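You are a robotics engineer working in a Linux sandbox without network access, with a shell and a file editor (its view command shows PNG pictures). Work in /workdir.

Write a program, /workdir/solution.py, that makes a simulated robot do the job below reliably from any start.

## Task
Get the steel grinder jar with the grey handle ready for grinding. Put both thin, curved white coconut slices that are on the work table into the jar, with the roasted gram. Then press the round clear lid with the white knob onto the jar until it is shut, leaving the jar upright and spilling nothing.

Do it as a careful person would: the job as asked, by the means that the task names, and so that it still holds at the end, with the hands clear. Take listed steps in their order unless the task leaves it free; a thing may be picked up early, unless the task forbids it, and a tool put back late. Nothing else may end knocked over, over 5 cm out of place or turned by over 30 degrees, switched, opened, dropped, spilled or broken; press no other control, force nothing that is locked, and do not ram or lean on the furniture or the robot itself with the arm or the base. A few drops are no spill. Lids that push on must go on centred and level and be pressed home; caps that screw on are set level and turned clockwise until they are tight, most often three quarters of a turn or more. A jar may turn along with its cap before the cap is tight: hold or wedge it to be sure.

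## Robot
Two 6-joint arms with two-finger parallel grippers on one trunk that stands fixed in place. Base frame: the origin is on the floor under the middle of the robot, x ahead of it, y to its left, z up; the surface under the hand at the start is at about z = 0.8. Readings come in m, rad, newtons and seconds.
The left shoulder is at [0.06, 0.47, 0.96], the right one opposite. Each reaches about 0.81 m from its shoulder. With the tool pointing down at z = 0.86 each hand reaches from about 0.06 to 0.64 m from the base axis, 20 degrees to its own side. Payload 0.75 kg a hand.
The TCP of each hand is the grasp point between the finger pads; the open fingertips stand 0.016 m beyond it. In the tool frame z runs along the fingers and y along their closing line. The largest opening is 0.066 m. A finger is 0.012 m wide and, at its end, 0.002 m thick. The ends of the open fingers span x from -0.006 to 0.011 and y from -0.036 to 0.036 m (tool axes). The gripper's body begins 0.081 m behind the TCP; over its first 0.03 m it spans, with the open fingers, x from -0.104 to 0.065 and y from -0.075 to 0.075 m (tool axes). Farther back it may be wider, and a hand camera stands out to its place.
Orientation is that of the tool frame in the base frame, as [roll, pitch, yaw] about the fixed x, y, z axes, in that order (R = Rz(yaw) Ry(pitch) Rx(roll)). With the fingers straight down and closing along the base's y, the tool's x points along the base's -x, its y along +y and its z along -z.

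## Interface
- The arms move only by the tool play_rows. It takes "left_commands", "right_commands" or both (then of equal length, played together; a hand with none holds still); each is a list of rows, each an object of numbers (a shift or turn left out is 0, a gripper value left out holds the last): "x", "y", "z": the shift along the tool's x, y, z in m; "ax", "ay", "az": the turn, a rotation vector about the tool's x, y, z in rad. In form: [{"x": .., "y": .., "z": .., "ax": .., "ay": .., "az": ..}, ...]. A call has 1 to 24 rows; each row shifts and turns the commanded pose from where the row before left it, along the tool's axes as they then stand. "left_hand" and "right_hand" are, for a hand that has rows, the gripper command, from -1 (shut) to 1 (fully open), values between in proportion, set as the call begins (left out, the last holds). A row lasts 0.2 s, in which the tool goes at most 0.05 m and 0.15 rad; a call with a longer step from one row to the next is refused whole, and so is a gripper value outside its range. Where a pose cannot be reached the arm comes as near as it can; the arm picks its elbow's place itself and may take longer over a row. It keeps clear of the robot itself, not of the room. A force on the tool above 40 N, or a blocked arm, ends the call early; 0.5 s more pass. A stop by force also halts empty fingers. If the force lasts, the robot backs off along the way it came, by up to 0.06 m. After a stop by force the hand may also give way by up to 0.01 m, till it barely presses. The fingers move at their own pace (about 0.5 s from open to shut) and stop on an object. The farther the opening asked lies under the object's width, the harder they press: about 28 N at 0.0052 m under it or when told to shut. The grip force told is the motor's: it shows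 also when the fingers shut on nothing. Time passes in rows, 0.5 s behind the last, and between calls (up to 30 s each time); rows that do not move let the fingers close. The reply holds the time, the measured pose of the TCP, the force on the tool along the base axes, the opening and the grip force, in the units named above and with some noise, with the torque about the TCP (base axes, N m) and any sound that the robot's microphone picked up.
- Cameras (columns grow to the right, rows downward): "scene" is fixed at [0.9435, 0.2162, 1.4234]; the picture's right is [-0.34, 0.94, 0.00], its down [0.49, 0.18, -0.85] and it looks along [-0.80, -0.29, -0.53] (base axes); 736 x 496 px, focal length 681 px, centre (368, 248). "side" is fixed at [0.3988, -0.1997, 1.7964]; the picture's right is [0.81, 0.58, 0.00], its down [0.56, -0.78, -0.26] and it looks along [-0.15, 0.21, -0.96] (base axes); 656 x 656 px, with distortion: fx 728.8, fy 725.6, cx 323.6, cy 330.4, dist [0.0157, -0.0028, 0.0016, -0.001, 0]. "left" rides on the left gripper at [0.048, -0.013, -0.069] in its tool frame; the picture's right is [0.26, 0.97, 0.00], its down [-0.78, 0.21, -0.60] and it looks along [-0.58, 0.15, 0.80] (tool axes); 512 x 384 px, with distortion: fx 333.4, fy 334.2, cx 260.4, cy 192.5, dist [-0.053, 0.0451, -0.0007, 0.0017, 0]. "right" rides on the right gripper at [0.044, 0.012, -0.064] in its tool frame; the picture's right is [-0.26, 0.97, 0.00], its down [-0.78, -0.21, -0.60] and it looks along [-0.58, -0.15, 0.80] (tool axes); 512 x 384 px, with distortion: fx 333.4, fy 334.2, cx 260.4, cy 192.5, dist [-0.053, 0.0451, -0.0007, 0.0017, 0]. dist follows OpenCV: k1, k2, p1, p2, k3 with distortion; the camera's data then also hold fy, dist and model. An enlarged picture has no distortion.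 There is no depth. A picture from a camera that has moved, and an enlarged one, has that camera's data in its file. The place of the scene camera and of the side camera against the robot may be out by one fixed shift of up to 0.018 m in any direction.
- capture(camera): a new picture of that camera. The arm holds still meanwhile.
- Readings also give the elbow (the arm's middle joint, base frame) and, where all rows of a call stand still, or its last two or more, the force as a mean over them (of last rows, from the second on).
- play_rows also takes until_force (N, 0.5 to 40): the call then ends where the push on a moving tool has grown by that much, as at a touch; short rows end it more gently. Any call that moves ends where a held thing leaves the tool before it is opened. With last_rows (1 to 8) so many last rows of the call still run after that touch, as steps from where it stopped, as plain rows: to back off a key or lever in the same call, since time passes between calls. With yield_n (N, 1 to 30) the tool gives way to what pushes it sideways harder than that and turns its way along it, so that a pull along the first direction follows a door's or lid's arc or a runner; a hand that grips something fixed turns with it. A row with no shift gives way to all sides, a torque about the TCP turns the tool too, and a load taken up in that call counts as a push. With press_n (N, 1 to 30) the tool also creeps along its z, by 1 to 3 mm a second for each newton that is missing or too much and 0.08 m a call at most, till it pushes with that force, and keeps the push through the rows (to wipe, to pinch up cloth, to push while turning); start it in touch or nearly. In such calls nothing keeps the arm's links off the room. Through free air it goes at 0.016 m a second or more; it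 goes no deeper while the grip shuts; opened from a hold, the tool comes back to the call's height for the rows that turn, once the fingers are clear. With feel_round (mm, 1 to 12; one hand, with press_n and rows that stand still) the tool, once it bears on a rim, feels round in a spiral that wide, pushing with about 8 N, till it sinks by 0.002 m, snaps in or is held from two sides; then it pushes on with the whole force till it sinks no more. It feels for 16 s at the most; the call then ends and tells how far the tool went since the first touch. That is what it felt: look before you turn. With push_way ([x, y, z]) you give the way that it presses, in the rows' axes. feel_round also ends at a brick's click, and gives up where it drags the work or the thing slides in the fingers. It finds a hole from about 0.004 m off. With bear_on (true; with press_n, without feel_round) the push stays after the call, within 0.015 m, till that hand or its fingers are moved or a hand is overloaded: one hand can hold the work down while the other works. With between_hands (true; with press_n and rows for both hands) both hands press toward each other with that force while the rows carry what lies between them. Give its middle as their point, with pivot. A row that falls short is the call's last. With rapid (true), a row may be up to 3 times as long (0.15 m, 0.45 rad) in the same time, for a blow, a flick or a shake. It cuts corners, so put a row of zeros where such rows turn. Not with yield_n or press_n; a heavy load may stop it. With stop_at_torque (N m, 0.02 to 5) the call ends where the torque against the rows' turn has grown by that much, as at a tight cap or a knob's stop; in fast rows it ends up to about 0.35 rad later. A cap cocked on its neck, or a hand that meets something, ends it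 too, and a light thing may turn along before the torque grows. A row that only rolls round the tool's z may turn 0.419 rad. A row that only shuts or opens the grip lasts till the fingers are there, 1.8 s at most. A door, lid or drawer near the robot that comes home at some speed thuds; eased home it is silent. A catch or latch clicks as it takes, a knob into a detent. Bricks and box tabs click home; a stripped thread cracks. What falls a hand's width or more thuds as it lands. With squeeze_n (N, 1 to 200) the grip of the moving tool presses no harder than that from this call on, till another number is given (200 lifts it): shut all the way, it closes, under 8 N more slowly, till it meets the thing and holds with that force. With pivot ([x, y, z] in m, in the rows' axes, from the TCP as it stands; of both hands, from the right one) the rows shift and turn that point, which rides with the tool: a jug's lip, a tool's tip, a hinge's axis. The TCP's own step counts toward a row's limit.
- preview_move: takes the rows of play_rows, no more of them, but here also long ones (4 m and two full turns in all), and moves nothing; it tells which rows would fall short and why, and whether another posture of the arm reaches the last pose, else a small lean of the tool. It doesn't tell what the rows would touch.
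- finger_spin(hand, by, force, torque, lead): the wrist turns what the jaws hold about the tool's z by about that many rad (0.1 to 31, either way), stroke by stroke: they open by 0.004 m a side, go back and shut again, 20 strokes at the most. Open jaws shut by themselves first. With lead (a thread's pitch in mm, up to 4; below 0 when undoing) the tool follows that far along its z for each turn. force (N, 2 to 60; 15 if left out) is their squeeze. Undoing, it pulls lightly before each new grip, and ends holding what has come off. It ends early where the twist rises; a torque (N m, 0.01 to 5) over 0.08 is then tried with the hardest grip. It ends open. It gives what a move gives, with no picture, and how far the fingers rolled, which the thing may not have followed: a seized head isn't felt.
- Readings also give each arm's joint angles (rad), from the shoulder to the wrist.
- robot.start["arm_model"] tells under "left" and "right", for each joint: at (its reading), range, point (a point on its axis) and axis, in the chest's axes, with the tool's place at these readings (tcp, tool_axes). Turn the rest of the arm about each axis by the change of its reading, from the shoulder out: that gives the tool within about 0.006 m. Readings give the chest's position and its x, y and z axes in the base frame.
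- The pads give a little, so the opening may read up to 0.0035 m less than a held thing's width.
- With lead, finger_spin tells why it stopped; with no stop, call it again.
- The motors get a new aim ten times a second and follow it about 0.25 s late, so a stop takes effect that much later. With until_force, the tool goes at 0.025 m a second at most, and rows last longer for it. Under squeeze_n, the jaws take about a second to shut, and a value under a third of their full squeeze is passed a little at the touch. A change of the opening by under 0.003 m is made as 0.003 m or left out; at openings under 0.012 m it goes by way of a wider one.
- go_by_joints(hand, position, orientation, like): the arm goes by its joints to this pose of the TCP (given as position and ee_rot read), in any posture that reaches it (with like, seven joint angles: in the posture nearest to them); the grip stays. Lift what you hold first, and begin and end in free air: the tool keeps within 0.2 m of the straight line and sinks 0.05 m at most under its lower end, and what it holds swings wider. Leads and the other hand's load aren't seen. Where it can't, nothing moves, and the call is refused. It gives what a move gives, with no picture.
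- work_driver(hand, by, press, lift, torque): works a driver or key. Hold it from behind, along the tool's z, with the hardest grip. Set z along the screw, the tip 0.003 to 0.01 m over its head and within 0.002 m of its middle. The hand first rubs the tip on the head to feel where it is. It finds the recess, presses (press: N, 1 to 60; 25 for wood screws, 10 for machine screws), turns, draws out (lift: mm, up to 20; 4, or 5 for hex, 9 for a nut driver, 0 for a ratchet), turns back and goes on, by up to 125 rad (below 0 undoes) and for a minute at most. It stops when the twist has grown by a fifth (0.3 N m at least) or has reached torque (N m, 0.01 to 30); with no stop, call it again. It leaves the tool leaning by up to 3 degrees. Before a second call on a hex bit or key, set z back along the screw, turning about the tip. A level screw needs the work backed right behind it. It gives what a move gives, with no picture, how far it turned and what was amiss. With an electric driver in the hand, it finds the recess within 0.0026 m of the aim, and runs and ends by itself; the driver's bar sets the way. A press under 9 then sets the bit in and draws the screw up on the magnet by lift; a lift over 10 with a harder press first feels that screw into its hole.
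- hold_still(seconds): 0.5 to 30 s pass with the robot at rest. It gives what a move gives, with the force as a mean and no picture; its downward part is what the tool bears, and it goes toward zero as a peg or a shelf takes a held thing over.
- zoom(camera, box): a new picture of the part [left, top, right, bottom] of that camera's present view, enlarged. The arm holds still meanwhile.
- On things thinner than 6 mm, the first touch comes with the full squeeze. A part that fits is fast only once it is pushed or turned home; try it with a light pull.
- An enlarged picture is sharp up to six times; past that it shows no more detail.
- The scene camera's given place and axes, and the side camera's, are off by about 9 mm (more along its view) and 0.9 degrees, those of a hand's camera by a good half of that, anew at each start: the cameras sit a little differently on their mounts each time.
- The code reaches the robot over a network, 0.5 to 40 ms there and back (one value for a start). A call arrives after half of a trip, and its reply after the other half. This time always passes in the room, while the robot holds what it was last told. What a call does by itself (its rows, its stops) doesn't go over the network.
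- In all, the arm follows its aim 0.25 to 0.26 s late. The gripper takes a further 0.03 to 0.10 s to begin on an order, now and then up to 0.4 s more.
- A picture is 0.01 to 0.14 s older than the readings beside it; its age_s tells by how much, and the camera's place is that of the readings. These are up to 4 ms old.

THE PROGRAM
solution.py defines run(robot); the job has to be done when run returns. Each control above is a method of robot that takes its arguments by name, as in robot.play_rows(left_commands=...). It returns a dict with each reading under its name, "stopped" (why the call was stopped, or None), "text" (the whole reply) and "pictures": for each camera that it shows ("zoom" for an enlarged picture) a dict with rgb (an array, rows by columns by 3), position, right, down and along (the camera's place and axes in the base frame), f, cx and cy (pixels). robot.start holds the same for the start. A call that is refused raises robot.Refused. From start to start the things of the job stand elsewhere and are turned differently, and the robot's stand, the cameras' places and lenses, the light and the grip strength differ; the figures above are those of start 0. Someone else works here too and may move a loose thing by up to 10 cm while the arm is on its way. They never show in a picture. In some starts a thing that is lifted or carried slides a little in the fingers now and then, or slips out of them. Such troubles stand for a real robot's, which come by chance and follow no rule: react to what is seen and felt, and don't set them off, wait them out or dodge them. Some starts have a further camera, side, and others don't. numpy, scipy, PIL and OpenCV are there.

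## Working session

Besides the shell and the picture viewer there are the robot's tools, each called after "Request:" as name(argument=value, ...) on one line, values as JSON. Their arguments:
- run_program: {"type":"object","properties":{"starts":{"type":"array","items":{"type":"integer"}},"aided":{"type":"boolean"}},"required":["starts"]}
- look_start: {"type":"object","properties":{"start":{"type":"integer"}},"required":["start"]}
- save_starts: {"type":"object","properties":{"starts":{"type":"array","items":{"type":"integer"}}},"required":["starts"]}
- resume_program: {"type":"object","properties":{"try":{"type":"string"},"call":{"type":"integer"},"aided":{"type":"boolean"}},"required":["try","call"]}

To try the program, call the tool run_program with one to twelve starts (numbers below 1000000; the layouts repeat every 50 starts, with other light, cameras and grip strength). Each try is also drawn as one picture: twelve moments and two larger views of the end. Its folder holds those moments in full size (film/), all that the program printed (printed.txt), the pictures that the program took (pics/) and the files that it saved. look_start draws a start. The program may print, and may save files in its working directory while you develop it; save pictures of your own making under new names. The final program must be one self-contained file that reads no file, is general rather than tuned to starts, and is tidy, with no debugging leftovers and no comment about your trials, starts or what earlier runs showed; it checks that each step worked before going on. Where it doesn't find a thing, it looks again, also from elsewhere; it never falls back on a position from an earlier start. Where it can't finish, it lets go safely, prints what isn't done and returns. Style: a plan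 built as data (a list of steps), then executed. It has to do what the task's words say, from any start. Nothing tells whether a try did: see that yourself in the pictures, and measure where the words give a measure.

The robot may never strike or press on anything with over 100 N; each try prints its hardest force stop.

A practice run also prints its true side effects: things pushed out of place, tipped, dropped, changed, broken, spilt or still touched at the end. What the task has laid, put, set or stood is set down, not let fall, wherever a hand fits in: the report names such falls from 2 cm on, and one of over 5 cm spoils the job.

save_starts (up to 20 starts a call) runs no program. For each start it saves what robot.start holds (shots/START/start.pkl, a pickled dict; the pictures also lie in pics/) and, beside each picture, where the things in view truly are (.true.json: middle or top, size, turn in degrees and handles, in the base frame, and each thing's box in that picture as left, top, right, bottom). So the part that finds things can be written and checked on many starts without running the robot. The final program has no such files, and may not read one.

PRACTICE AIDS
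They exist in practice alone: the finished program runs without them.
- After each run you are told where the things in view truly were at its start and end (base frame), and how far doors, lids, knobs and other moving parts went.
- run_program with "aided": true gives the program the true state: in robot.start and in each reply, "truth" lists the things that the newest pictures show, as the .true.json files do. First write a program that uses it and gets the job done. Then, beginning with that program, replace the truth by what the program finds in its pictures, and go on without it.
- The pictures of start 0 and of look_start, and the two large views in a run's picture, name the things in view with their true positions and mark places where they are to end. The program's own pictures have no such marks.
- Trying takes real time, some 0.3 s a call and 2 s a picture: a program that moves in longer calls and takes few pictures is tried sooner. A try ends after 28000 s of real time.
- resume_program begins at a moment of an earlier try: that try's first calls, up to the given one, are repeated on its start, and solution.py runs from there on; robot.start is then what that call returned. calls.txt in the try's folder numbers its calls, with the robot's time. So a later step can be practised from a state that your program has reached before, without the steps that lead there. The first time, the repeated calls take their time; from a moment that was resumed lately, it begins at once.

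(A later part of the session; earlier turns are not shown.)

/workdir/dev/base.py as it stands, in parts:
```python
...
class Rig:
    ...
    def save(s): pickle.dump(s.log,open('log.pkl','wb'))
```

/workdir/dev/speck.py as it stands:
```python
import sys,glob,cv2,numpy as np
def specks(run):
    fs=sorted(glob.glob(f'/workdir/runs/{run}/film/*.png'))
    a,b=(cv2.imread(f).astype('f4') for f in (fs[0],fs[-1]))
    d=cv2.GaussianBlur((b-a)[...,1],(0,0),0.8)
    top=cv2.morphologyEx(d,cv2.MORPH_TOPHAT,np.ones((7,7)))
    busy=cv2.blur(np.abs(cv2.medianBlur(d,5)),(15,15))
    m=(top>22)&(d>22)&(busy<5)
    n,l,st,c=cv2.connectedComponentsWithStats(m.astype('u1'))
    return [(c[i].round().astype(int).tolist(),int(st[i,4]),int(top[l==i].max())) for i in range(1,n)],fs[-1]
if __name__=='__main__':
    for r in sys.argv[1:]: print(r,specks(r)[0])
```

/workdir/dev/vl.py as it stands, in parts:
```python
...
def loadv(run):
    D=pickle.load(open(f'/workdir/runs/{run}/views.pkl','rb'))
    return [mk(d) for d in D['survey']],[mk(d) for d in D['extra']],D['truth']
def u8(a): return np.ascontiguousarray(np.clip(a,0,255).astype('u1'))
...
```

```bash
cd /workdir; sed -n 1,330p dev/src/7*
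```

```text
# ----------------------------------------------------------------------------------- the job

# Poses of the left hand for looking over the table (x, y, z, heading and pitch in degrees);
# the right hand mirrors them.
SURVEY = ((0.20, 0.27, 1.10, -15, -12), (0.22, 0.08, 1.08, -15, -12), (0.38, 0.36, 1.08, -105, -10),
          (0.36, 0.20, 1.00, -95, 0), (0.50, 0.22, 1.02, 175, -10), (0.34, 0.04, 1.00, 70, -5))
SURVEY_SHIFTS = ((0.0, 0.0), (0.0, -0.03), (0.0, 0.05))     # for looking again from elsewhere
SPARE_SPOTS = box(np.arange(0.065, 0.25, 0.02), np.arange(-0.28, 0.29, 0.02), [TABLE])    # from the near edge
AROUND_RIM = cylinder((0.08, 0.09), (0.07, 0.15))
SLICES = 2
SLICE_SQUEEZE = 7.5     # a slice breaks under a firm grip
HANDOVER_COST = 15.0
OFF_THE_LATCH = np.array([-0.0008, 0.0, 0.0])   # the latch stands close beside the lid's way down
EMPTY = 0.0007          # the opening under which the fingers hold nothing


class Job:
    """What is known of the things, and the actions that the plan is made of."""

    def __init__(self, robot):
        self.robot = robot
        self.arms = [Arm(robot, name) for name in ("left", "right")]
        self.table = None
        self.misses = 0                 # surveys in a row that did not find everything
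        self.jar = self.lid = None      # poses of their feet
        self.lid_in_hand = None
        self.lid_aim = OFF_THE_LATCH    # where the lid is aimed, from the jar's middle
        self.slices = []                # those on the table
        self.released = 0               # the slices let go over the gram
        self.loaded = 0                 # the slices known to lie in the jar
        self.parked = False

    def other(self, arm):
        return self.arms[arm is self.arms[0]]

    @property
    def snapped(self):
        return any(arm.snapped for arm in self.arms)

    @property
    def shut(self):
        """Whether the lid was heard to go home, and was last seen to sit on the jar."""
        if self.lid is None or not self.snapped:
            return False
        return np.linalg.norm(self.lid[:3, 3] - self.jar[:3, 3] - UP * SEAT) < 0.007 and tilt_of(self.lid) < 0.05

    # Looking.

    def look(self, arm, points=None):
        """A picture from a hand. A whole one is placed by the table's grain, and refines the hand's pose."""
        view = arm.capture(points)
        view.mask_fingers()
        modelled = view.hand
        if points is None and self.table.settle(view):
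            arm.touch_up = view.hand @ np.linalg.inv(modelled)
        else:
            view.hand, view.pose = arm.touch_up @ view.hand, arm.touch_up @ view.pose
        return view

    def watch(self, worker):
        """An enlarged picture of the jar's top from the hand that isn't working."""
        return self.look(self.other(worker), place(self.jar, AROUND_RIM))

    def sweep(self, arm, take):
        """Pictures of the table from all round, each made by take()."""
        self.other(arm).park()
        arm.rise()
        arm.grip(OPEN)
        ahead, aside = SURVEY_SHIFTS[self.misses % len(SURVEY_SHIFTS)]
        views = []
        for x, y, z, heading, pitch in SURVEY:
            position = x + ahead, arm.side * (y + aside), z
            arm.move(hand_pose(position, arm.side * np.radians(heading), np.radians(pitch)))
            views.append(take())
        arm.park()
        return views

    def calibrate(self):
        """Calibrates both arms on their first sweeps, and gives the pictures of these."""
        shots = []
        for arm in self.arms:
            views = self.sweep(arm, arm.capture)
            find_mount(arm, views)
            for view in views:
                arm.locate(view)
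                view.mask_fingers()
                shots.append((arm, view))
        self.table = TableMap(shots)
        return [view for _, view in shots]

    def survey(self):
        """Finds the jar, the lid and the slices anew."""
        if self.table is None:
            views = self.calibrate()
        else:
            views = [view for arm in self.arms for view in self.sweep(arm, lambda: self.look(arm))]
        self.misses += 1
        self.slices = []
        area = Grid(WORK_AREA, 0.002)
        jar, self.lid = find_jar(views, area), find_standing(views, LID_RING, area)
        if self.lid is None and self.jar is not None:
            self.lid = find_standing(views, LID_RING, Grid.around(self.jar[:2, 3], 0.06, 0.002), TABLE + SEAT, 5)
            jar = self.jar if jar is None and self.lid is not None else jar
        if jar is None or self.lid is None:
            raise Trouble(f"the {'jar' if jar is None else 'lid'} is not in sight")
        self.jar = jar
        if self.loaded < SLICES:
            hidden = place(jar, JAR_BODY), place(jar, JAR_HANDLE), place(self.lid, LID_BODY)
            area = Grid(WORK_AREA, 0.001)
            self.slices = find_slices(paleness(views, area, hidden), area, not self.released)[:SLICES]
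            counts = [self.released, SLICES - len(self.slices)]
            counts.append(self.count_slices() if any(counts) else 0)
            self.loaded = self.released = int(np.median(counts))
        if len(self.slices) + self.loaded >= SLICES:
            self.misses = 0

    def look_down(self, target):
        """Brings the hand that gets there best to look straight down on a target; gives that arm."""
        options = [option for slant, pitch in ((0, -25), (6, -20), (12, -10))
                   for option in viewpoints(target, 0.23, np.radians(slant), np.radians(pitch))]
        choices = [(cheapest(arm, options, self.jar), arm) for arm in self.arms]
        choices = [(option.cost + 3 * apart(arm.pose[:3, 3], target), option, arm) for option, arm in choices if option]
        if not choices:
            raise Trouble("no hand can look down on the jar")
        _, option, arm = min(choices, key=lambda choice: choice[0])
        self.post_watcher(arm, option.pose[:3, 3])
        arm.grip(OPEN)
        arm.travel(option.pose)
        return arm

    def count_slices(self):
        """How many slices are to be seen in the jar."""
        for _ in range(3):
            arm = self.look_down(np.r_[self.jar[:2, 3], GRAM])
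            if self.check_jar(arm):
                view = self.look(arm, place(self.jar, cylinder((0.06, GRAM - TABLE))))
                return slices_in_jar(view, self.jar)
        raise Trouble("the jar does not stay put")

    def post_watcher(self, worker, *places):
        """Brings the other hand to where it sees the jar and keeps off the worker at these places."""
        watcher, rim = self.other(worker), self.jar[:3, 3] + UP * 0.1
        options = []
        for distance, slant, pitch in ((0.4, 49, 20), (0.47, 49, 20), (0.5, 58, 28), (0.6, 62, 30)):
            for option in viewpoints(rim, distance, np.radians(slant), np.radians(pitch)):
                spot = option.pose[:3, 3]
                if all(apart(spot, each) > 0.22 and watcher.side * (spot - each)[1] > 0.15 for each in (rim, *places)):
                    cost = option.cost + 3 * apart(spot, watcher.pose[:3, 3]) - 8 * watcher.side * (spot - rim)[1]
                    options.append(replace(option, cost=cost))
        choice = cheapest(watcher, options, self.jar)
        if choice is None:
            watcher.park()
        elif np.abs(gap(watcher.pose, choice.pose)).max() > 0.05:
            watcher.travel(choice.pose)
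            watcher.grip(OPEN)
            self.look(watcher)

    def check_jar(self, worker):
        """Measures the jar anew with both hands' cameras; tells whether it has stayed where it was."""
        before, own = self.jar, self.look(worker)
        jar = fit_band([own, self.watch(worker)], JAR_RIM, before)
        if jar is None or apart(jar[:3, 3], before[:3, 3]) > 0.004:
            views = [own, self.look(self.other(worker))]
            centre = search_band(views, JAR_RIM, Grid.around(before[:2, 3], 0.12, 0.002))[0]
            views[1] = self.look(self.other(worker), AROUND_RIM + np.r_[centre, TABLE])
            jar = find_jar(views, Grid.around(centre, 0.01, 0.002))
        if jar is None:
            raise Trouble("the jar is no longer in sight")
        self.jar = jar
        return apart(jar[:3, 3], before[:3, 3]) < 0.004

    # Picking up and putting down.

    def choose_pick(self, grasps, goals, lid):
        """The arm and the grasp by which a thing is best brought to one of goals(arm, grasp), or handed over."""
        plans = []
        for pitch, arm in product(PITCHES, self.arms):
            least = min((cost for cost, _, _ in plans), default=np.inf)
            grasp = cheapest(arm, (each for each in grasps if each.pitch == pitch and each.cost < least), self.jar, lid)
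            if grasp and grasp.cost < least:
                goal = cheapest(arm, goals(arm, grasp), self.jar)
                plans.append((grasp.cost + (goal.cost if goal else HANDOVER_COST), arm, grasp))
        return min(plans, key=lambda plan: plan[0], default=(None, None, None))[1:]

    def approach(self, arm, grasp):
        """Brings the open hand to a little over a grasp, and gives its picture from there."""
        self.post_watcher(arm, grasp.pose[:3, 3])
        arm.rise()
        arm.grip(grasp.opening)
        arm.travel(grasp.pose)
        way = arm.way_up(grasp.pose)
        arm.move(way[5], 0.03)
        open_jar_near = self.lid[2, 3] < TABLE + SEAT / 2 and apart(grasp.pose[:3, 3], self.jar[:3, 3]) < 0.3
        if open_jar_near and not self.check_jar(arm):
            raise Trouble("the jar has been moved")
        arm.move(way[3], 0.02)
        arm.move(arm.raised(grasp.pose, 0.028), 0.02)
        return self.look(arm)

    def lift(self, arm, grasp):
        arm.load = replace(grasp.load, width=arm.opening)
        arm.move(arm.raised(arm.pose, 0.014), 0.012, within=0.004)
        self.check_load(arm)

    @staticmethod
    def check_load(arm):
        if arm.opening < max(arm.load.width - 0.006, EMPTY):
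            raise Trouble("it has slipped in the fingers")

    @staticmethod
    def let_go(arm, wider=0.012):
        arm.grip(np.clip(arm.opening + wider, 0.018, OPEN))
        arm.load = None
        arm.rise()

    def carry(self, arm, pose):
        """Brings the load level to over or under a pose, and then to it. It stays low where the way is free."""
        level = hand_pose(place(pose, arm.load.foot), heading_of(pose), arm.load.pitch, point=arm.load.foot)
        way = np.linspace(arm.pose[:3, 3], level[:3, 3], 20) * [1, 1, 0] + UP * (TABLE + 0.05)
        free = clearance(way, self.jar, self.lid) > 0.025 + np.linalg.norm(arm.load.points[:, :2], axis=1).max()
        height = TABLE + (0.043 if free else JAR_TOP + 0.025)
        for end in (arm.pose, level):
            arm.move(arm.raised(end, height - place(end, arm.load.foot)[2]), 0.02)
        arm.move(pose, 0.02)
        self.check_load(arm)

    def spare_spots(self, shoulder, start):
        """Free spots of the table, each with a cost that grows away from `start` and out of easy reach."""
        for spot in SPARE_SPOTS + [self.table.near_edge, 0.0, 0.0]:
            room = clearance(LID_BODY + spot, self.jar, self.lid)
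            if room > 0.015 and all(apart(spot, arc.middle) > 0.09 for arc in self.slices):
                yield 100 * max(apart(spot, shoulder), 0.5) + 100 * max(0.05 - room, 0) + 10 * apart(spot, start), spot

    def set_down(self, arm):
        """Puts the load on a free spot of the table, within reach of the arm nearest to the jar."""
        shoulder = min((each.shoulder for each in self.arms), key=lambda point: apart(point, self.jar[:3, 3]))
        options = [Option(cost, hand_pose(spot, heading, arm.load.pitch, point=arm.load.foot))
                   for cost, spot in self.spare_spots(shoulder, arm.pose[:3, 3]) for heading in HEADINGS]
        spot = cheapest(arm, options, self.jar, self.lid)
        if spot is None:
            raise Trouble("there is no free spot to put it down")
        self.other(arm).park()
        self.carry(arm, arm.raised(spot.pose, 0.025))
        self.look(arm)
        arm.lower(shifted(spot.pose, -UP * 0.002))
        arm.ease()
        self.let_go(arm)

    def free_hands(self):
        """Puts down whatever is held, and takes the hands up."""
        for arm in self.arms:
            arm.play([arm.command] * 5)
            if arm.load is not None and arm.opening > EMPTY and arm.squeeze > 1.5 and not self.shut:
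                self.set_down(arm)
            elif arm.load is not None or arm.squeeze > 1.5:
                self.let_go(arm)
            arm.rise()

    # The slices.

    def awkward(self, spot, arm):
        """How hard it would be for an arm to get a slice from this spot of the table."""
        spot = np.r_[spot[:2], TABLE]
        room = min([clearance(spot[None], self.jar, self.lid)] + [apart(spot, arc.middle) for arc in self.slices])
        return 100 * np.maximum([0.1 - room, apart(spot, arm.shoulder) - 0.54,
                                 2 * (self.table.near_edge + 0.09 - spot[0])], 0).sum()

    def gateway(self, arm, start):
        """The side from which a slice comes to the jar: near, off the handle, and where it can be got back if it falls."""
        def cost(outward):
            climb, gate = (self.jar[:3, 3] + distance * outward for distance in (CLIMB, GATE))
            spots = np.vstack([np.linspace(start, climb, 5), np.linspace(climb, gate, 3)])
            nearest = min(apart(spot, self.jar[:3, 3]) for spot in np.linspace(start, climb, 20))
            return (10 * apart(start, climb) + 0.25 * sum(self.awkward(spot, arm) for spot in spots)
                    + 300 * max(0.09 - nearest, 0))

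        return min((outward for outward in direction(HEADINGS) if outward @ self.jar[:3, 0] < 0.6), key=cost)

    def drops(self, arm, grasp):
        return slice_drops(self.jar, grasp.load, self.gateway(arm, grasp.pose[:3, 3]))

    def choose_grasp(self, grasps):
        """The arm and the grasp for a slice, with the fingertips on the table and off the other slice if may be."""
        others, rated = np.vstack([NO_POINTS] + [arc.line for arc in self.slices]), []
        for grasp in grasps:
            x, y, _ = (place(np.linalg.inv(grasp.pose), others) - FINGERTIP).T
            in_the_way = (np.abs(x) < 0.011) & (np.abs(y) < grasp.opening / 2 + 0.008)
            overhang = self.table.near_edge + 0.003 - place(grasp.pose, fingertips(grasp.opening))[:, 0].min()
            rated.append(replace(grasp, cost=grasp.cost + 5 * in_the_way.sum() + 600 * max(overhang, 0)))
        return self.choose_pick(rated, self.drops, self.lid)

    def come_to_slice(self, arm, option, arc):
        if not shows_slice(self.approach(arm, option), arc):
            raise Trouble("the slice is no longer where it was")

    @staticmethod
    def land(arm, pose):
        if arm.touch_down(shifted(pose, -UP * 0.002)) > 0.0055:
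            raise Trouble("a finger has landed on something")
        if arm.pose[2, 3] < pose[2, 3] - 0.005:
            raise Trouble("the fingertips have missed the table")

    def pinch(self, arm, grasp):
        """Brings the fingertips down on both sides of a slice, and shuts them gently."""
        for _ in range(4):
            self.land(arm, grasp.pose)
            if abs((np.linalg.inv(grasp.pose) @ arm.pose)[0, 3]) < 0.0028:
                arm.grip(max(grasp.load.width - 0.012, 0.0), SLICE_SQUEEZE)
                if arm.opening < grasp.load.width - 0.005:
                    raise Trouble("the fingers have missed the slice")
                if arm.opening < grasp.load.width + 0.005:
                    return
                arm.grip(grasp.opening)
            arm.move(arm.raised(grasp.pose, 0.012), 0.012)
        raise Trouble("the fingers do not close on the slice")

    def landing(self, push):
        """Where the fingertips feel for the table: at the start of a stroke, unless that is beyond the edge."""
        return push.pose if place(push.pose, FINGERTIP)[0] > self.table.near_edge + 0.008 else push.way[-1]

    def choose_push(self, arc):
        """The arm and the stroke that push a slice toward where an upright hand can get at it."""
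        def awkward(spot):
            return min(self.awkward(spot, arm) for arm in self.arms)

        room, pushes = min(clearance(arc.line, self.jar, self.lid), ROOM), []
        for shift in np.vstack([length * direction(HEADINGS) for length in (0.04, 0.07, 0.1)]):
            gain = awkward(arc.middle) - awkward(arc.middle + shift)
```

```bash
cd /workdir; sed -n 330,600p dev/src/7*; cat dev/dbg.py; cat dev/e24.py
```

```text
            gain = awkward(arc.middle) - awkward(arc.middle + shift)
            swept = np.linspace(arc.line, arc.line + shift, 8).reshape(-1, 3)
            if gain > 0.5 and clearance(swept, self.jar, self.lid) > room - 0.002:
                for push in slice_pushes(arc, shift, 10 * np.linalg.norm(shift) - gain):
                    spot = place(self.landing(push), FINGERTIP)
                    if spot[0] > self.table.near_edge + 0.008 and min(apart(spot, each) for each in arc.line) > 0.015:
                        pushes.append(push)
        choices = [(arm, cheapest(arm, pushes, self.jar, self.lid)) for arm in self.arms]
        return min((each for each in choices if each[1]), key=lambda each: each[1].cost, default=(None, None))

    def push_slice(self, arm, push, arc):
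        """Makes a stroke with the fingertips just over the table."""
        self.come_to_slice(arm, push, arc)
        landing = self.landing(push)
        arm.move(shifted(landing, UP * 0.02), 0.02)
        self.land(arm, landing)
        skim = UP * ((arm.pose - landing)[2, 3] + 0.0012)
        for pose in (landing, push.pose):
            arm.move(shifted(pose, UP * 0.015), 0.02)
        arm.lower(shifted(push.pose, skim))
        for pose in (push.pose, *push.way):
            arm.move(shifted(pose, skim), 0.008)
            if apart(arm.pose[:3, 3], pose[:3, 3]) > 0.008:
                raise Trouble("the fingertips have caught on something")
        arm.rise()

    def lay_slice(self, arm, drop, outward):
        """Takes a slice from beside the jar over its rim, and lets it go over the gram."""
        arm.move(over_the_rim(self.jar, drop.pose, arm.load, GATE * outward), 0.015, within=0.0015)
        arm.move(over_the_rim(self.jar, drop.pose, arm.load, 0.052 * outward), 0.012)
        self.check_load(arm)
        self.released += 1
        for pose in way_in(self.jar, drop.pose, arm.load, outward):
            arm.move(pose, 0.012)
        if arm.lower(drop.pose, 0.005) > 0.015:
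            raise Trouble("the hand does not get down to the gram")
        self.let_go(arm, drop.opening - arm.opening)

    def load_slice(self):
        """Brings one slice from the table onto the gram, or else to where it is easier to get at."""
        if not self.slices:
            raise Trouble("no slice is in sight on the table")
        arc = self.slices.pop(0)
        arm, grasp = self.choose_grasp(end_grasps(arc) if arc.tight else cross_grasps(arc))
        if arm is None:
            arm, push = self.choose_push(arc)
            if arm is not None:
                return self.push_slice(arm, push, arc)
            arm, grasp = self.choose_grasp(cross_grasps(arc))
        if arm is None:
            raise Trouble("no hand can get at the slice")
        self.come_to_slice(arm, grasp, arc)
        self.pinch(arm, grasp)
        self.lift(arm, grasp)
        for _ in range(3):
            jar, outward = self.jar, self.gateway(arm, arm.pose[:3, 3])
            drop = cheapest(arm, slice_drops(jar, arm.load, outward), jar, self.lid)
            if drop is None:
                return self.set_down(arm)
            self.post_watcher(arm, arm.pose[:3, 3], drop.way[0][:3, 3])
            self.carry(arm, drop.way[0])
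            if self.check_jar(arm):
                self.lay_slice(arm, replace(drop, pose=shifted(drop.pose, (self.jar - jar)[:3, 3])), outward)
                self.loaded = min(self.count_slices(), self.released)
                return
        raise Trouble("the jar does not stay put")

    # The lid.

    def seats(self, arm, grasp):
        """The hand's poses with the lid, held by this grasp, on the jar."""
        return knob_grasps(frame(position=self.jar[:3, 3] + UP * SEAT), [grasp.pitch])

    def take_lid(self):
        """Lifts the lid by its knob; gives the arm and the grasp."""
        arm, grasp = self.choose_pick(list(knob_grasps(self.lid, PITCHES)), self.seats, None)
        if arm is None:
            raise Trouble("no hand can get at the lid")
        lid = fit_band([self.approach(arm, grasp)], LID_RING, self.lid, 3)
        if lid is None:
            raise Trouble("the lid is no longer where it was")
        pose = shifted(grasp.pose, lid[:3, 3] - self.lid[:3, 3])
        if arm.lower(pose) > 0.003:
            raise Trouble("a finger has landed on something")
        arm.move(pose, 0.012, within=0.0015)
        arm.grip(0.0)
        if not 0.022 < arm.opening < 0.035:
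            raise Trouble("the fingers have missed the lid's knob")
        self.lid_in_hand, self.lid = np.linalg.inv(arm.pose) @ lid, None
        self.lift(arm, grasp)
        arm.rise()
        return arm, grasp

    def bring_lid(self, arm, grasp):
        """Carries the lid to a little over the jar, wherever that now is; tells whether the arm reaches there."""
        for _ in range(3):
            seat = cheapest(arm, self.seats(arm, grasp), self.jar)
            if seat is None:
                return False
            self.post_watcher(arm)
            arm.travel(seat.pose)
            arm.move(arm.raised(seat.pose, 0.04), 0.02)
            self.check_load(arm)
            if self.check_jar(arm):
                return True
        raise Trouble("the jar does not stay put")

    def held_lid(self, arm):
        """The lid's pose: its tilt as the other hand sees it, its place as this one does."""
        self.check_load(arm)
        own, other = self.look(arm), self.watch(arm)
        lid = fit_band([own, other], LID_RING, own.hand @ self.lid_in_hand, 5, (0.012, 0.005, 0.002))
        if lid is None:
            raise Trouble("the lid does not show in the fingers")
        for view, free in ((other, 5), (own, 3)):
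            refined = fit_band([view], LID_RING, lid, free, (0.003, 0.002))
            lid = lid if refined is None else refined
        self.lid_in_hand = np.linalg.inv(own.hand) @ lid
        return lid

    def seated_hand(self, arm, shift):
        """The hand's pose, turned as little as may be, that holds the lid level and so far off its seat."""
        lid = self.held_lid(arm)
        change = np.r_[self.jar[:3, 3] + UP * SEAT + shift - lid[:3, 3], np.cross(lid[:3, 2], UP)]
        return nudge(change, lid[:3, 3]) @ arm.pose

    def seat_lid(self, arm):
        """Lowers the lid until its skirt is inside the jar's rim; tells whether it got there.

        A lid that catches on the rim leans toward the side that it has to go to. One that stays
        level has met the latch.
        """
        aside = self.jar[:3, :3] @ self.lid_aim
        for height in (0.02, 0.011):
            arm.move(self.seated_hand(arm, aside + UP * height), 0.012, within=0.0015)
        arm.lower(self.seated_hand(arm, aside), 0.002)
        lid = np.linalg.inv(self.jar) @ self.held_lid(arm)
        if lid[2, 3] + LID_RING.radius * tilt_of(lid) < JAR_TOP - 0.0007:
            return True
        way = lid[:3, 2] * [1, 1, 0] if tilt_of(lid) > 0.025 else OFF_THE_LATCH
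        self.lid_aim = self.lid_aim + 0.001 * way / np.linalg.norm(way)
        arm.ease()
        return False

    def press(self, arm):
        """Presses straight down, harder and harder, until the lid snaps home or the arm nears its limit."""
        start = arm.pose
        for _ in range(14):
            if self.snapped or arm.force[2] > 28 or np.linalg.norm(arm.force) > 35:
                break
            arm.move(shifted(start, UP * (arm.pose[2, 3] - start[2, 3] - 0.004)), 0.012)
        arm.ease()

    def close_jar(self):
        """Takes the lid by its knob, sets it on the jar and presses it home."""
        arm, grasp = self.take_lid()
        self.lid_aim = OFF_THE_LATCH
        for each in self.arms:
            each.snapped = False
        for _ in range(5):
            if not self.bring_lid(arm, grasp):
                return self.set_down(arm)
            try:
                if self.seat_lid(arm):
                    self.press(arm)
            except Trouble as trouble:
                self.check_load(arm)
                print(f"while setting the lid on: {trouble}")
            if self.snapped:
                break
        else:
            raise Trouble("the lid does not go home")
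        self.lid = frame(position=self.jar[:3, 3] + UP * SEAT)
        self.let_go(arm)
        arm = self.look_down(self.lid[:3, 3] - UP * 0.04)
        self.lid = fit_band([self.look(arm), self.watch(arm)], LID_RING, self.lid, 5, (0.01, 0.005, 0.002))

    def clear_hands(self):
        for arm in self.arms:
            arm.park()
        self.parked = True


@dataclass(frozen=True)
class Step:
    name: str
    act: object
    done: object
    tries: int


PLAN = [
    Step("find the jar, its lid and the slices", Job.survey, lambda job: job.lid is not None and job.slices, 4),
    Step("put the first slice into the jar", Job.load_slice, lambda job: job.loaded >= 1, 14),
    Step("put the second slice into the jar", Job.load_slice, lambda job: job.loaded >= 2, 14),
    Step("press the lid shut", Job.close_jar, lambda job: job.shut, 6),
    Step("take the hands clear", Job.clear_hands, lambda job: job.parked, 2),
]


def carry_out(job, step):
    """Tries a step until its check holds; before each further try, looks at everything anew."""
    for attempt in range(step.tries):
        try:
            if attempt:
                job.free_hands()
                job.survey()
            if not step.done(job):
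                step.act(job)
            if step.done(job):
                return True
        except (Trouble, job.robot.Refused) as trouble:
            print(f"{step.name}: {trouble}")
    return False


def run(robot):
    job = Job(robot)
    for index, step in enumerate(PLAN):
        if not carry_out(job, step):
            for tidy_up in (job.free_hands, job.clear_hands):
                try:
                    tidy_up()
                except (Trouble, robot.Refused) as trouble:
                    print(f"while stopping: {trouble}")
            print("Not done: " + "; ".join(later.name for later in PLAN[index:]) + ".")
            return
    print("Done: both slices are in the jar and its lid is shut.")


# ==== dev wrapper
import pickle, time
np.set_printoptions(linewidth=200, suppress=True, precision=4)
_LOG=open('log.txt','w'); _V=[]; _ST={'truth':None,'last':{},'t':0}
def _log(*a): print('%6.1f #%d'%(_ST['t'],_ST.get('n',0)),*a,file=_LOG,flush=True)
def _slim(v): return dict(v.__dict__,rgb=v.rgb.astype('u1'))
def _mm(x): return (np.asarray(x)*1e3).round(1)
def _wrap(cls,name,post):
    f=getattr(cls,name) if cls else globals()[name]
    def g(*a,**k):
        t=time.process_time()
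        try: r=f(*a,**k)
        except Trouble as e: _log('!!',name,e); raise
        post(r,time.process_time()-t,*a,**k); return r
    if cls: setattr(cls,name,g)
    else: globals()[name]=g
def _truth(rep):
    for t in rep.get('truth') or []:
        if t['name'] in('coconut slice','jar spindle','grinder jar lid'):
            k=t['name']+str(t.get('size',[0])[0] if t['name']=='coconut slice' else ''); c=np.array(t['centre']); o=_ST['last'].get(k)
            if o is None or np.abs(o[0]-c).max()>0.0009 or o[1]!=t.get('tilt'):
                _ST['last'][k]=(c,t.get('tilt')); _log('      truth',k,c,t.get('tilt'),t.get('yaw'))
def _note(r,dt,arm,rep):
    _ST['t']=rep['t']; ex=[l for l in rep['text'].split('\n') if not l.startswith(('left','right','chest','t:','stops so far','stopped'))]
    _log('    ',arm.name[0],_mm(arm.pose[:3,3]),'F',arm.force,'w',arm.opening,'g',rep[arm.name+'_finger_force'],rep.get('stopped') or '',ex or ''); _truth(rep)
_wrap(Arm,'note',_note)
def _look(v,dt,job,arm,points=None):
    v.truth=dict(_ST['last']); _V.append(_slim(v)); _log('look',len(_V)-1,arm.name,'' if points is None else 'zoom %.1f'%(v.lens[0,0]/333),'touch',_mm(gap(arm.modelled(arm.joints,arm.errors),arm.pose)))
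_wrap(Job,'look',_look)

_wrap(Job,'calibrate',lambda r,dt,job:(_V.extend(map(_slim,r)),_log('calib %.1fs'%dt,'edge',_mm(job.table.near_edge))))
_wrap(Job,'survey',lambda r,dt,job:_log('survey %.1fs'%dt,'jar',_mm(job.jar[:2,3]),round(np.degrees(np.arctan2(job.jar[1,0],job.jar[0,0]))),'lid',_mm(job.lid[:3,3]),[(_mm(a.middle[:2]).tolist(),_mm([a.radius,a.length,a.width]).tolist(),round(a.merit,2)) for a in job.slices]))
_wrap(Job,'choose_pick',lambda r,dt,job,*a:_log('pick none') if r[0] is None else _log('pick %.1fs'%dt,'open',r[1].opening,r[0].name,_mm(r[1].pose[:3,3]),'pitch',round(np.degrees(r[1].pitch)),'roll',round(np.degrees(r[1].pose[2,1])),'twist %.1f cost %.1f'%(r[0].twist(r[1].pose),r[1].cost)))
_wrap(Job,'bring_lid',lambda r,dt,job,arm,*a:_log('bring %.1fs'%dt,r))
_wrap(Job,'carry',lambda r,dt,job,arm,p:_log('carried',_mm(place(p,FINGERTIP)-job.jar[:3,3]),'pitch',round(-np.degrees(np.arcsin(p[2,0]))),'roll',round(np.degrees(p[2,1])),'twist %.1f'%arm.twist(p)))
_wrap(Job,'lay_slice',lambda r,dt,job,arm,d,*a:_log('laid',_mm(d.pose[:3,3]-job.jar[:3,3]),'cost %.1f'%d.cost))
_wrap(Job,'lift',lambda r,dt,job,arm,*a:_log('lifted',arm.opening))
_wrap(Job,'check_jar',lambda r,dt,job,*a:_log('jar',r,_mm(job.jar[:2,3])))
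_wrap(Job,'count_slices',lambda r,dt,job:_log('count',r))
_wrap(Job,'held_lid',lambda r,dt,job,arm:_log('held lid',_mm(r[:3,3]-job.jar[:3,3]),np.degrees(r[:2,2]).round(2),'in hand',_mm(job.lid_in_hand[:3,3]),np.degrees(job.lid_in_hand[:2,2]).round(2)))
_wrap(Job,'press',lambda r,dt,job,arm:_log('pressed',job.snapped,arm.force))
_wrap(Job,'seat_lid',lambda r,dt,job,arm:_log('seated',r))
_wrap(Job,'push_slice',lambda r,dt,job,*a:_log('pushed'))
_wrap(Job,'pinch',lambda r,dt,job,arm,*a:_log('shut on',arm.opening,arm.squeeze))
_wrap(Arm,'touch_down',lambda r,dt,arm,p:_log('touched',_mm(gap(p,arm.pose)[:3]),arm.force[2]))
_wrap(Job,'set_down',lambda r,dt,job,arm:_log('set down'))
_wrap(Arm,'lower',lambda r,dt,arm,p,*a:_log('lowered',_mm(gap(p,arm.pose))))
_wrap(None,'shows_slice',lambda r,dt,*a:_log('shows',r))
_wrap(None,'fit_band',lambda r,dt,v,b,p,free=2,*a:_log('  fit',len(v),'jar' if b is JAR_RIM else 'lid',free,None if r is None else (_mm(r[:3,3]),np.degrees(r[:2,2]).round(2))))
_sij=slices_in_jar
def slices_in_jar(view,jar):
    n=_sij(view,jar); view.jar=jar
    t=sum(1 for k,(c,_) in _ST['last'].items() if k.startswith('coconut') and apart(c,jar[:3,3])<0.055 and 0.85<c[2]<0.9)
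    view.count=t if _ST['last'] else None
    _V[-1].update(jar=jar,count=view.count)
    _log('in jar: seen',n,'true',view.count,'WRONG' if _ST['last'] and n!=t else '')
    return t if _ST['last'] and _TRUE_COUNT else n
PLAN=[replace(s,act=getattr(Job,s.act.__name__ if s.act.__name__!='g' else 'survey')) for s in PLAN]
_TRUE_COUNT=False; _KEEP=True
_run=run
_REPLAY=None   # (run, call)
class _Proxy:
    def __init__(self,robot):
        self._r=robot; self.Refused=robot.Refused; self.start=robot.start; self.queue=[]
        if _REPLAY:
            D=pickle.load(open(f'/workdir/runs/{_REPLAY[0]}/replies.pkl','rb')); self.start=D[0]; self.queue=D[1:_REPLAY[1]+1]
        self.rec=[self.start]
    def __getattr__(self,name):
        def call(**k):
            r=self.queue.pop(0) if self.queue else getattr(self._r,name)(**k)
            self.rec.append(r if _KEEP else None); _ST['n']=len(self.rec)-1
            if name in('capture','zoom'): _truth(r)
            return r
        return call
def run(robot):
    robot=_Proxy(robot); t0=time.time()
    try: _run(robot)
    finally:
        import resource; _log('real time',time.time()-t0,time.strftime('%H:%M:%S'),'MB',resource.getrusage(resource.RUSAGE_SELF).ru_maxrss>>10)
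        if _KEEP: pickle.dump(robot.rec,open('replies.pkl','wb'))
        pickle.dump(dict(survey=[],extra=_V,truth=robot.start.get('truth')),open('views.pkl','wb'))

_lay=Job.lay_slice; _N=[0]
def _drop(job,arm,drop,outward):
    _N[0]+=1
    if _N[0]%3==0: return _lay(job,arm,drop,outward)
    r=np.random.default_rng(int(job.jar[0,3]*1e6)).uniform(.055,.085)
    arm.move(over_the_rim(job.jar,drop.pose,arm.load,max(GATE,r)*outward),.015)
    arm.move(over_the_rim(job.jar,drop.pose,arm.load,r*outward),.012)
    arm.grip(min(arm.opening+.012,OPEN)); arm.play([arm.command]*5)
    _log('!! DROP r',round(r,3),[(k[-2:],round(apart(c,_ST['last']['jar spindle'][0]),3),c[2]) for k,(c,_) in _ST['last'].items() if k.startswith('coco')])
    raise Trouble('test drop')
Job.lay_slice=_drop
_KEEP=False
```

```bash
cd /workdir; ls runs | tail -20; cat dev/sm.sh; cat dev/lg.sh; cat dev/vl.py; grep -n "no longer in sight" runs/050_start26/log.txt; dev/lg.sh 050_start26 192 203 | cut -c1-200
```

```text
047_start1
047_start19
047_start25
047_start27
047_start5
047_start9
048_start25
049_start16
049_start2
049_start21
049_start24
049_start25
049_start28
049_start4
050_start0
050_start12
050_start23
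050_start26
050_start3
050_start6
#!/bin/bash
for r in "$@"; do echo "== $r $(python3 /workdir/dev/speck.py $r | cut -d' ' -f2- | sed 's/(\[[^]]*\], [0-9]*, [2-7][0-9]),\? \?//g')"; grep "shut on\|!!\|pick\|pushed\|set down\|seated\|pressed\|WRONG\|survey\|bring\|jar False\|touched\|carried\|laid" /workdir/runs/$r/log.txt | python3 -c "
import sys,re
out=[]
for l in sys.stdin:
    p=l.split(); n=p[1]; k=p[2]; r=' '.join(p[3:])
    if k=='survey': out.append('S%d'%r.count('(['))
    elif k=='pick': out.append('| pick '+('none' if r=='none' else p[6][0]+re.search(r'pitch (\S+)',r).group(1)+' c'+p[-1]))
    elif k=='touched': out.append('fz'+p[-1])
    elif k=='shut': out.append('w%.1f g%s'%(float(p[4])*1e3,p[5]))
    elif k=='carried': out.append('carried p%s r%s'%re.search(r'pitch (\S+) roll (\S+)',r).groups())
    elif k=='laid': out.append('laid z'+re.search(r'(\S+) ?\]',r).group(1))
    elif k=='pressed': out.append('pressed '+p[3]+' '+p[-1])
    elif k=='!!': out.append(n+' !!'+r[:70])
    else: out.append(k+' '+r[:30])
print(' '.join(out))"; done
#!/bin/bash
# lg.sh RUN FROM TO : log lines between two calls
awk -v a=$2 -v b=$3 '{n=substr($2,2)+0} n>=a&&n<=b' /workdir/runs/$1/log.txt | grep -v " look \|  fit " | sed "s/\['stops so far.*//" | cut -c1-150
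import sys,glob,pickle; sys.path.insert(0,'/workdir/dev')
src=''.join(open(f).read() for f in sorted(glob.glob('/workdir/dev/src/*.py')))
exec(compile(src,'src','exec'))
from mont import grid as mgrid, save, truth
np.set_printoptions(linewidth=200,suppress=True,precision=4)
def mk(d):
    v=View.__new__(View); v.__dict__.update(d); v.rgb=v.rgb.astype('f4'); return v
def loadv(run):
    D=pickle.load(open(f'/workdir/runs/{run}/views.pkl','rb'))
    return [mk(d) for d in D['survey']],[mk(d) for d in D['extra']],D['truth']
def u8(a): return np.ascontiguousarray(np.clip(a,0,255).astype('u1'))
def draw(im,v,pts,col=(255,0,0),sc=1):
    for u in v.pixels(pts):
        if abs(u).max()<5000: cv2.circle(im,tuple(np.round((u+0.5)*sc-0.5).astype(int).tolist()),0,col,-1)
def circ(c,r,z,n=120): return direction(np.linspace(0,2*np.pi,n,endpoint=False))*r+[c[0],c[1],z]
245: 459.0 #201 !! check_jar the jar is no longer in sight
307: 593.4 #256 !! check_jar the jar is no longer in sight
406: 762.2 #334 !! check_jar the jar is no longer in sight
 448.8 #192      r [ 304.1 -361.6 1146.6] F [-9.34 -0.69 -8.56] w 0.066 g 0.0  
 450.6 #194      l [ 256.7  501.8 1082.7] F [1.37 0.3  0.02] w 0.066 g 0.0  
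 455.9 #195      l [265.4  -4.3 989.2] F [-8.7 18.8 -6.4] w 0.066 g 0.0  
 457.6 #196      l [264.6 -43.  982.1] F [-11.   25.6  -8.3] w 0.066 g 0.1  
 459.0 #197      l [280.2 -46.5 966.1] F [-5.4 10.3  0.5] w 0.066 g 0.0  
 459.0 #201 !! check_jar the jar is no longer in sight
 461.0 #202      l [280.4 -44.8 966. ] F [-4.35  7.44  1.17] w 0.066 g 0.0  
 462.5 #203      l [278.6 -41.2 968.6] F [ 0.2  0.2 -7.5] w 0.066 g 0.0  
```

```bash
cd /workdir; sed -n 236,247p runs/050_start26/log.txt | cut -c1-260; sed -n 298,308p runs/050_start26/log.txt | cut -c1-260;  sed -n 398,408p runs/050_start26/log.txt | cut -c1-260; dev/sm.sh 050_start26
```

```text
 455.9 #195      l [265.4  -4.3 989.2] F [-8.7 18.8 -6.4] w 0.066 g 0.0  
 457.6 #196      l [264.6 -43.  982.1] F [-11.   25.6  -8.3] w 0.066 g 0.1  
 459.0 #197      l [280.2 -46.5 966.1] F [-5.4 10.3  0.5] w 0.066 g 0.0  
 459.0 #198 look 47 left  touch [ 1.2  2.8 -0.3  0.3 -0.4  0.4]
 459.0 #199 look 48 right zoom 5.3 touch [ 0.9 -0.1 -0.8  0.5 -1.6  0.7]
 459.0 #199   fit 2 jar 2 None
 459.0 #200 look 49 right  touch [ 0.8  0.2 -0.3 -0.1 -1.8  0.5]
 459.0 #201 look 50 right zoom 5.1 touch [ 0.8  0.2 -0.3 -0.1 -1.8  0.5]
 459.0 #201   fit 2 jar 2 None
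 459.0 #201 !! check_jar the jar is no longer in sight
 461.0 #202      l [280.4 -44.8 966. ] F [-4.35  7.44  1.17] w 0.066 g 0.0  
 462.5 #203      l [278.6 -41.2 968.6] F [ 0.2  0.2 -7.5] w 0.066 g 0.0  
 590.3 #250      l [263.1  -4.9 986.9] F [-8.9 18.8 -5.5] w 0.066 g 0.1  
 592.0 #251      l [264.  -43.8 979.8] F [-11.1  24.2  -7.1] w 0.066 g 0.1  
 593.4 #252      l [279.3 -44.  964.2] F [-5.3  9.   0.4] w 0.066 g 0.1  
 593.4 #253 look 64 left  touch [ 1.1  2.7 -0.3  0.2 -1.2  0.2]
 593.4 #254 look 65 right zoom 5.3 touch [ 1.1  0.5 -0.4 -0.9 -1.2  0.3]
 593.4 #254   fit 2 jar 2 None
 593.4 #255 look 66 right  touch [ 0.8 -0.1 -0.7  0.3 -1.8  1. ]
 593.4 #256 look 67 right zoom 5.2 touch [ 0.8 -0.1 -0.7  0.3 -1.8  1. ]
 593.4 #256   fit 2 jar 2 None
 593.4 #256 !! check_jar the jar is no longer in sight
 595.5 #257      l [280.2 -42.3 964.2] F [-4.8   8.41  0.71] w 0.066 g 0.0  
 762.2 #330      l [305.5 -47.6 906. ] F [ 12.4 -27.4   0.5] w 0.0425 g 4.6  
 762.2 #330       truth coconut slice0.043 [ 0.307 -0.041  0.893] 15 64.0
 762.2 #330 carried [   0. -145.  113.] pitch 10 roll 0 twist 0.4
 762.2 #331 look 84 left  touch [-0.3  2.4  0.6  0.9 -1.7 -0.8]
 762.2 #332 look 85 right zoom 5.3 touch [ 1.2 -0.2 -0.4  0.1 -0.7  0.5]
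 762.2 #332   fit 2 jar 2 None
 762.2 #333 look 86 right  touch [ 0.9  0.3 -0.1 -1.3 -1.2  0.2]
 762.2 #334 look 87 right zoom 3.7 touch [ 0.9  0.3 -0.1 -1.3 -1.2  0.2]
 762.2 #334 !! check_jar the jar is no longer in sight
 764.1 #335      l [304.3 -48.2 906. ] F [ 11.94 -24.89   0.63] w 0.0425 g 4.9  
 764.1 #335       truth coconut slice0.043 [ 0.307 -0.041  0.894] 15 64.0
== 050_start26 [([427, 177], 8, 81), ]
S2 | pick r0 c0.5 fz3.61 w41.8 g5.2 carried p20 r0 #72 !!DROP r 0.069 [('52', 0.15, np.float64(0.803)), ('43', 0.2, np.float64( S2 | pick r0 c0.6 fz5.15 w42.5 g5.1 #145 !!carry the right arm was stopped in row 8 (right hand): the held thing  S2 | pick l10 c3.2 #201 !!check_jar the jar is no longer in sight S2 | pick l10 c3.1 #256 !!check_jar the jar is no longer in sight S2 | pick l0 c1.6 fz4.09 w42.5 g5.3 carried p10 r0 #334 !!check_jar the jar is no longer in sight #339 !!carry the left arm was stopped in row 5 (left hand): the held thing le #339 !!set_down the left arm was stopped in row 5 (left hand): the held thing S2 | pick r10 c2.3 fz3.38 w40.5 g6.4 #407 !!lift the right arm was stopped in row 5 (right hand): the held thing l S2 | pick r10 c2.4 fz4.51 w38.8 g5.0 #475 !!lift the right arm was stopped in row 5 (right hand): the held thing l S2 | pick none fz3.49 pushed  S2 | pick r0 c0.8 fz4.7 w6.8 g16.6 carried p0 r20 #642 !!DROP r 0.08 [('52', 0.101, np.float64(0.803)), ('43', 0.165, np.float6 S2 | pick r0 c0.2 fz5.71 w43.9 g5.6 carried p20 r0 laid z87.9 | pick none fz3.47 pushed  S1 | pick r0 c0.2 fz3.63 w6.8 g5.8 carried p0 r20 #865 !!DROP r 0.08 [('52', 0.094, np.float64(0.803)), ('43', 0.02, np.float64 S1 | pick none fz3.49 pushed  S1 | pick r0 c0.1 fz4.06 w6.5 g8.7 carried p0 r20 #1047 !!DROP r 0.059 [('52', 0.148, np.float64(0.803)), ('43', 0.02, np.float6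 S1 | pick r0 c0.5 fz5.93 w7.1 g21.0 carried p0 r20 laid z85.8 | pick l0 c0.0 bring 0.3s True seated True pressed True -0.6]
```

```bash
cd /workdir; cat > dev/t1.py <<'E'
exec(open('dev/vl.py').read())
_,V,tr=loadv('050_start26')
from PIL import Image
ims=[cv2.resize(u8(V[i].rgb),(512,384)) for i in (47,48,49,50,84,85,86,87)]
Image.fromarray(np.vstack([np.hstack(ims[:4]),np.hstack(ims[4:])])).save('dev/a.png')
E
OMP_NUM_THREADS=1 python3 dev/t1.py; grep survey runs/050_start26/log.txt | head -4 | cut -c1-250
```

```text
 102.0 #38 survey 6.8s jar [305.5  94.4] 0 lid [385.5 241.8 800. ] [([384.2, -161.8], [18.5, 49.1, 8.4], 0.55), ([395.3, -17.2], [39.5, 55.6, 9.0], 0.51)]
 278.2 #117 survey 6.1s jar [305.8  94.6] 0 lid [385.5 241.8 800. ] [([279.4, -94.3], [18.3, 48.2, 9.4], 0.54), ([395.2, -16.8], [39.8, 55.9, 9.2], 0.53)]
 439.9 #190 survey 6.3s jar [306.2  94.7] 0 lid [385.5 241.8 800. ] [([294.6, -50.8], [18.0, 48.0, 8.3], 0.59), ([395.3, -16.9], [41.0, 57.0, 9.2], 0.52)]
 574.3 #245 survey 5.8s jar [305.8  94.6] 0 lid [385.5 241.8 800. ] [([294.7, -50.9], [18.0, 48.0, 8.3], 0.59), ([395.2, -17.2], [39.1, 56.5, 9.2], 0.53)]
```

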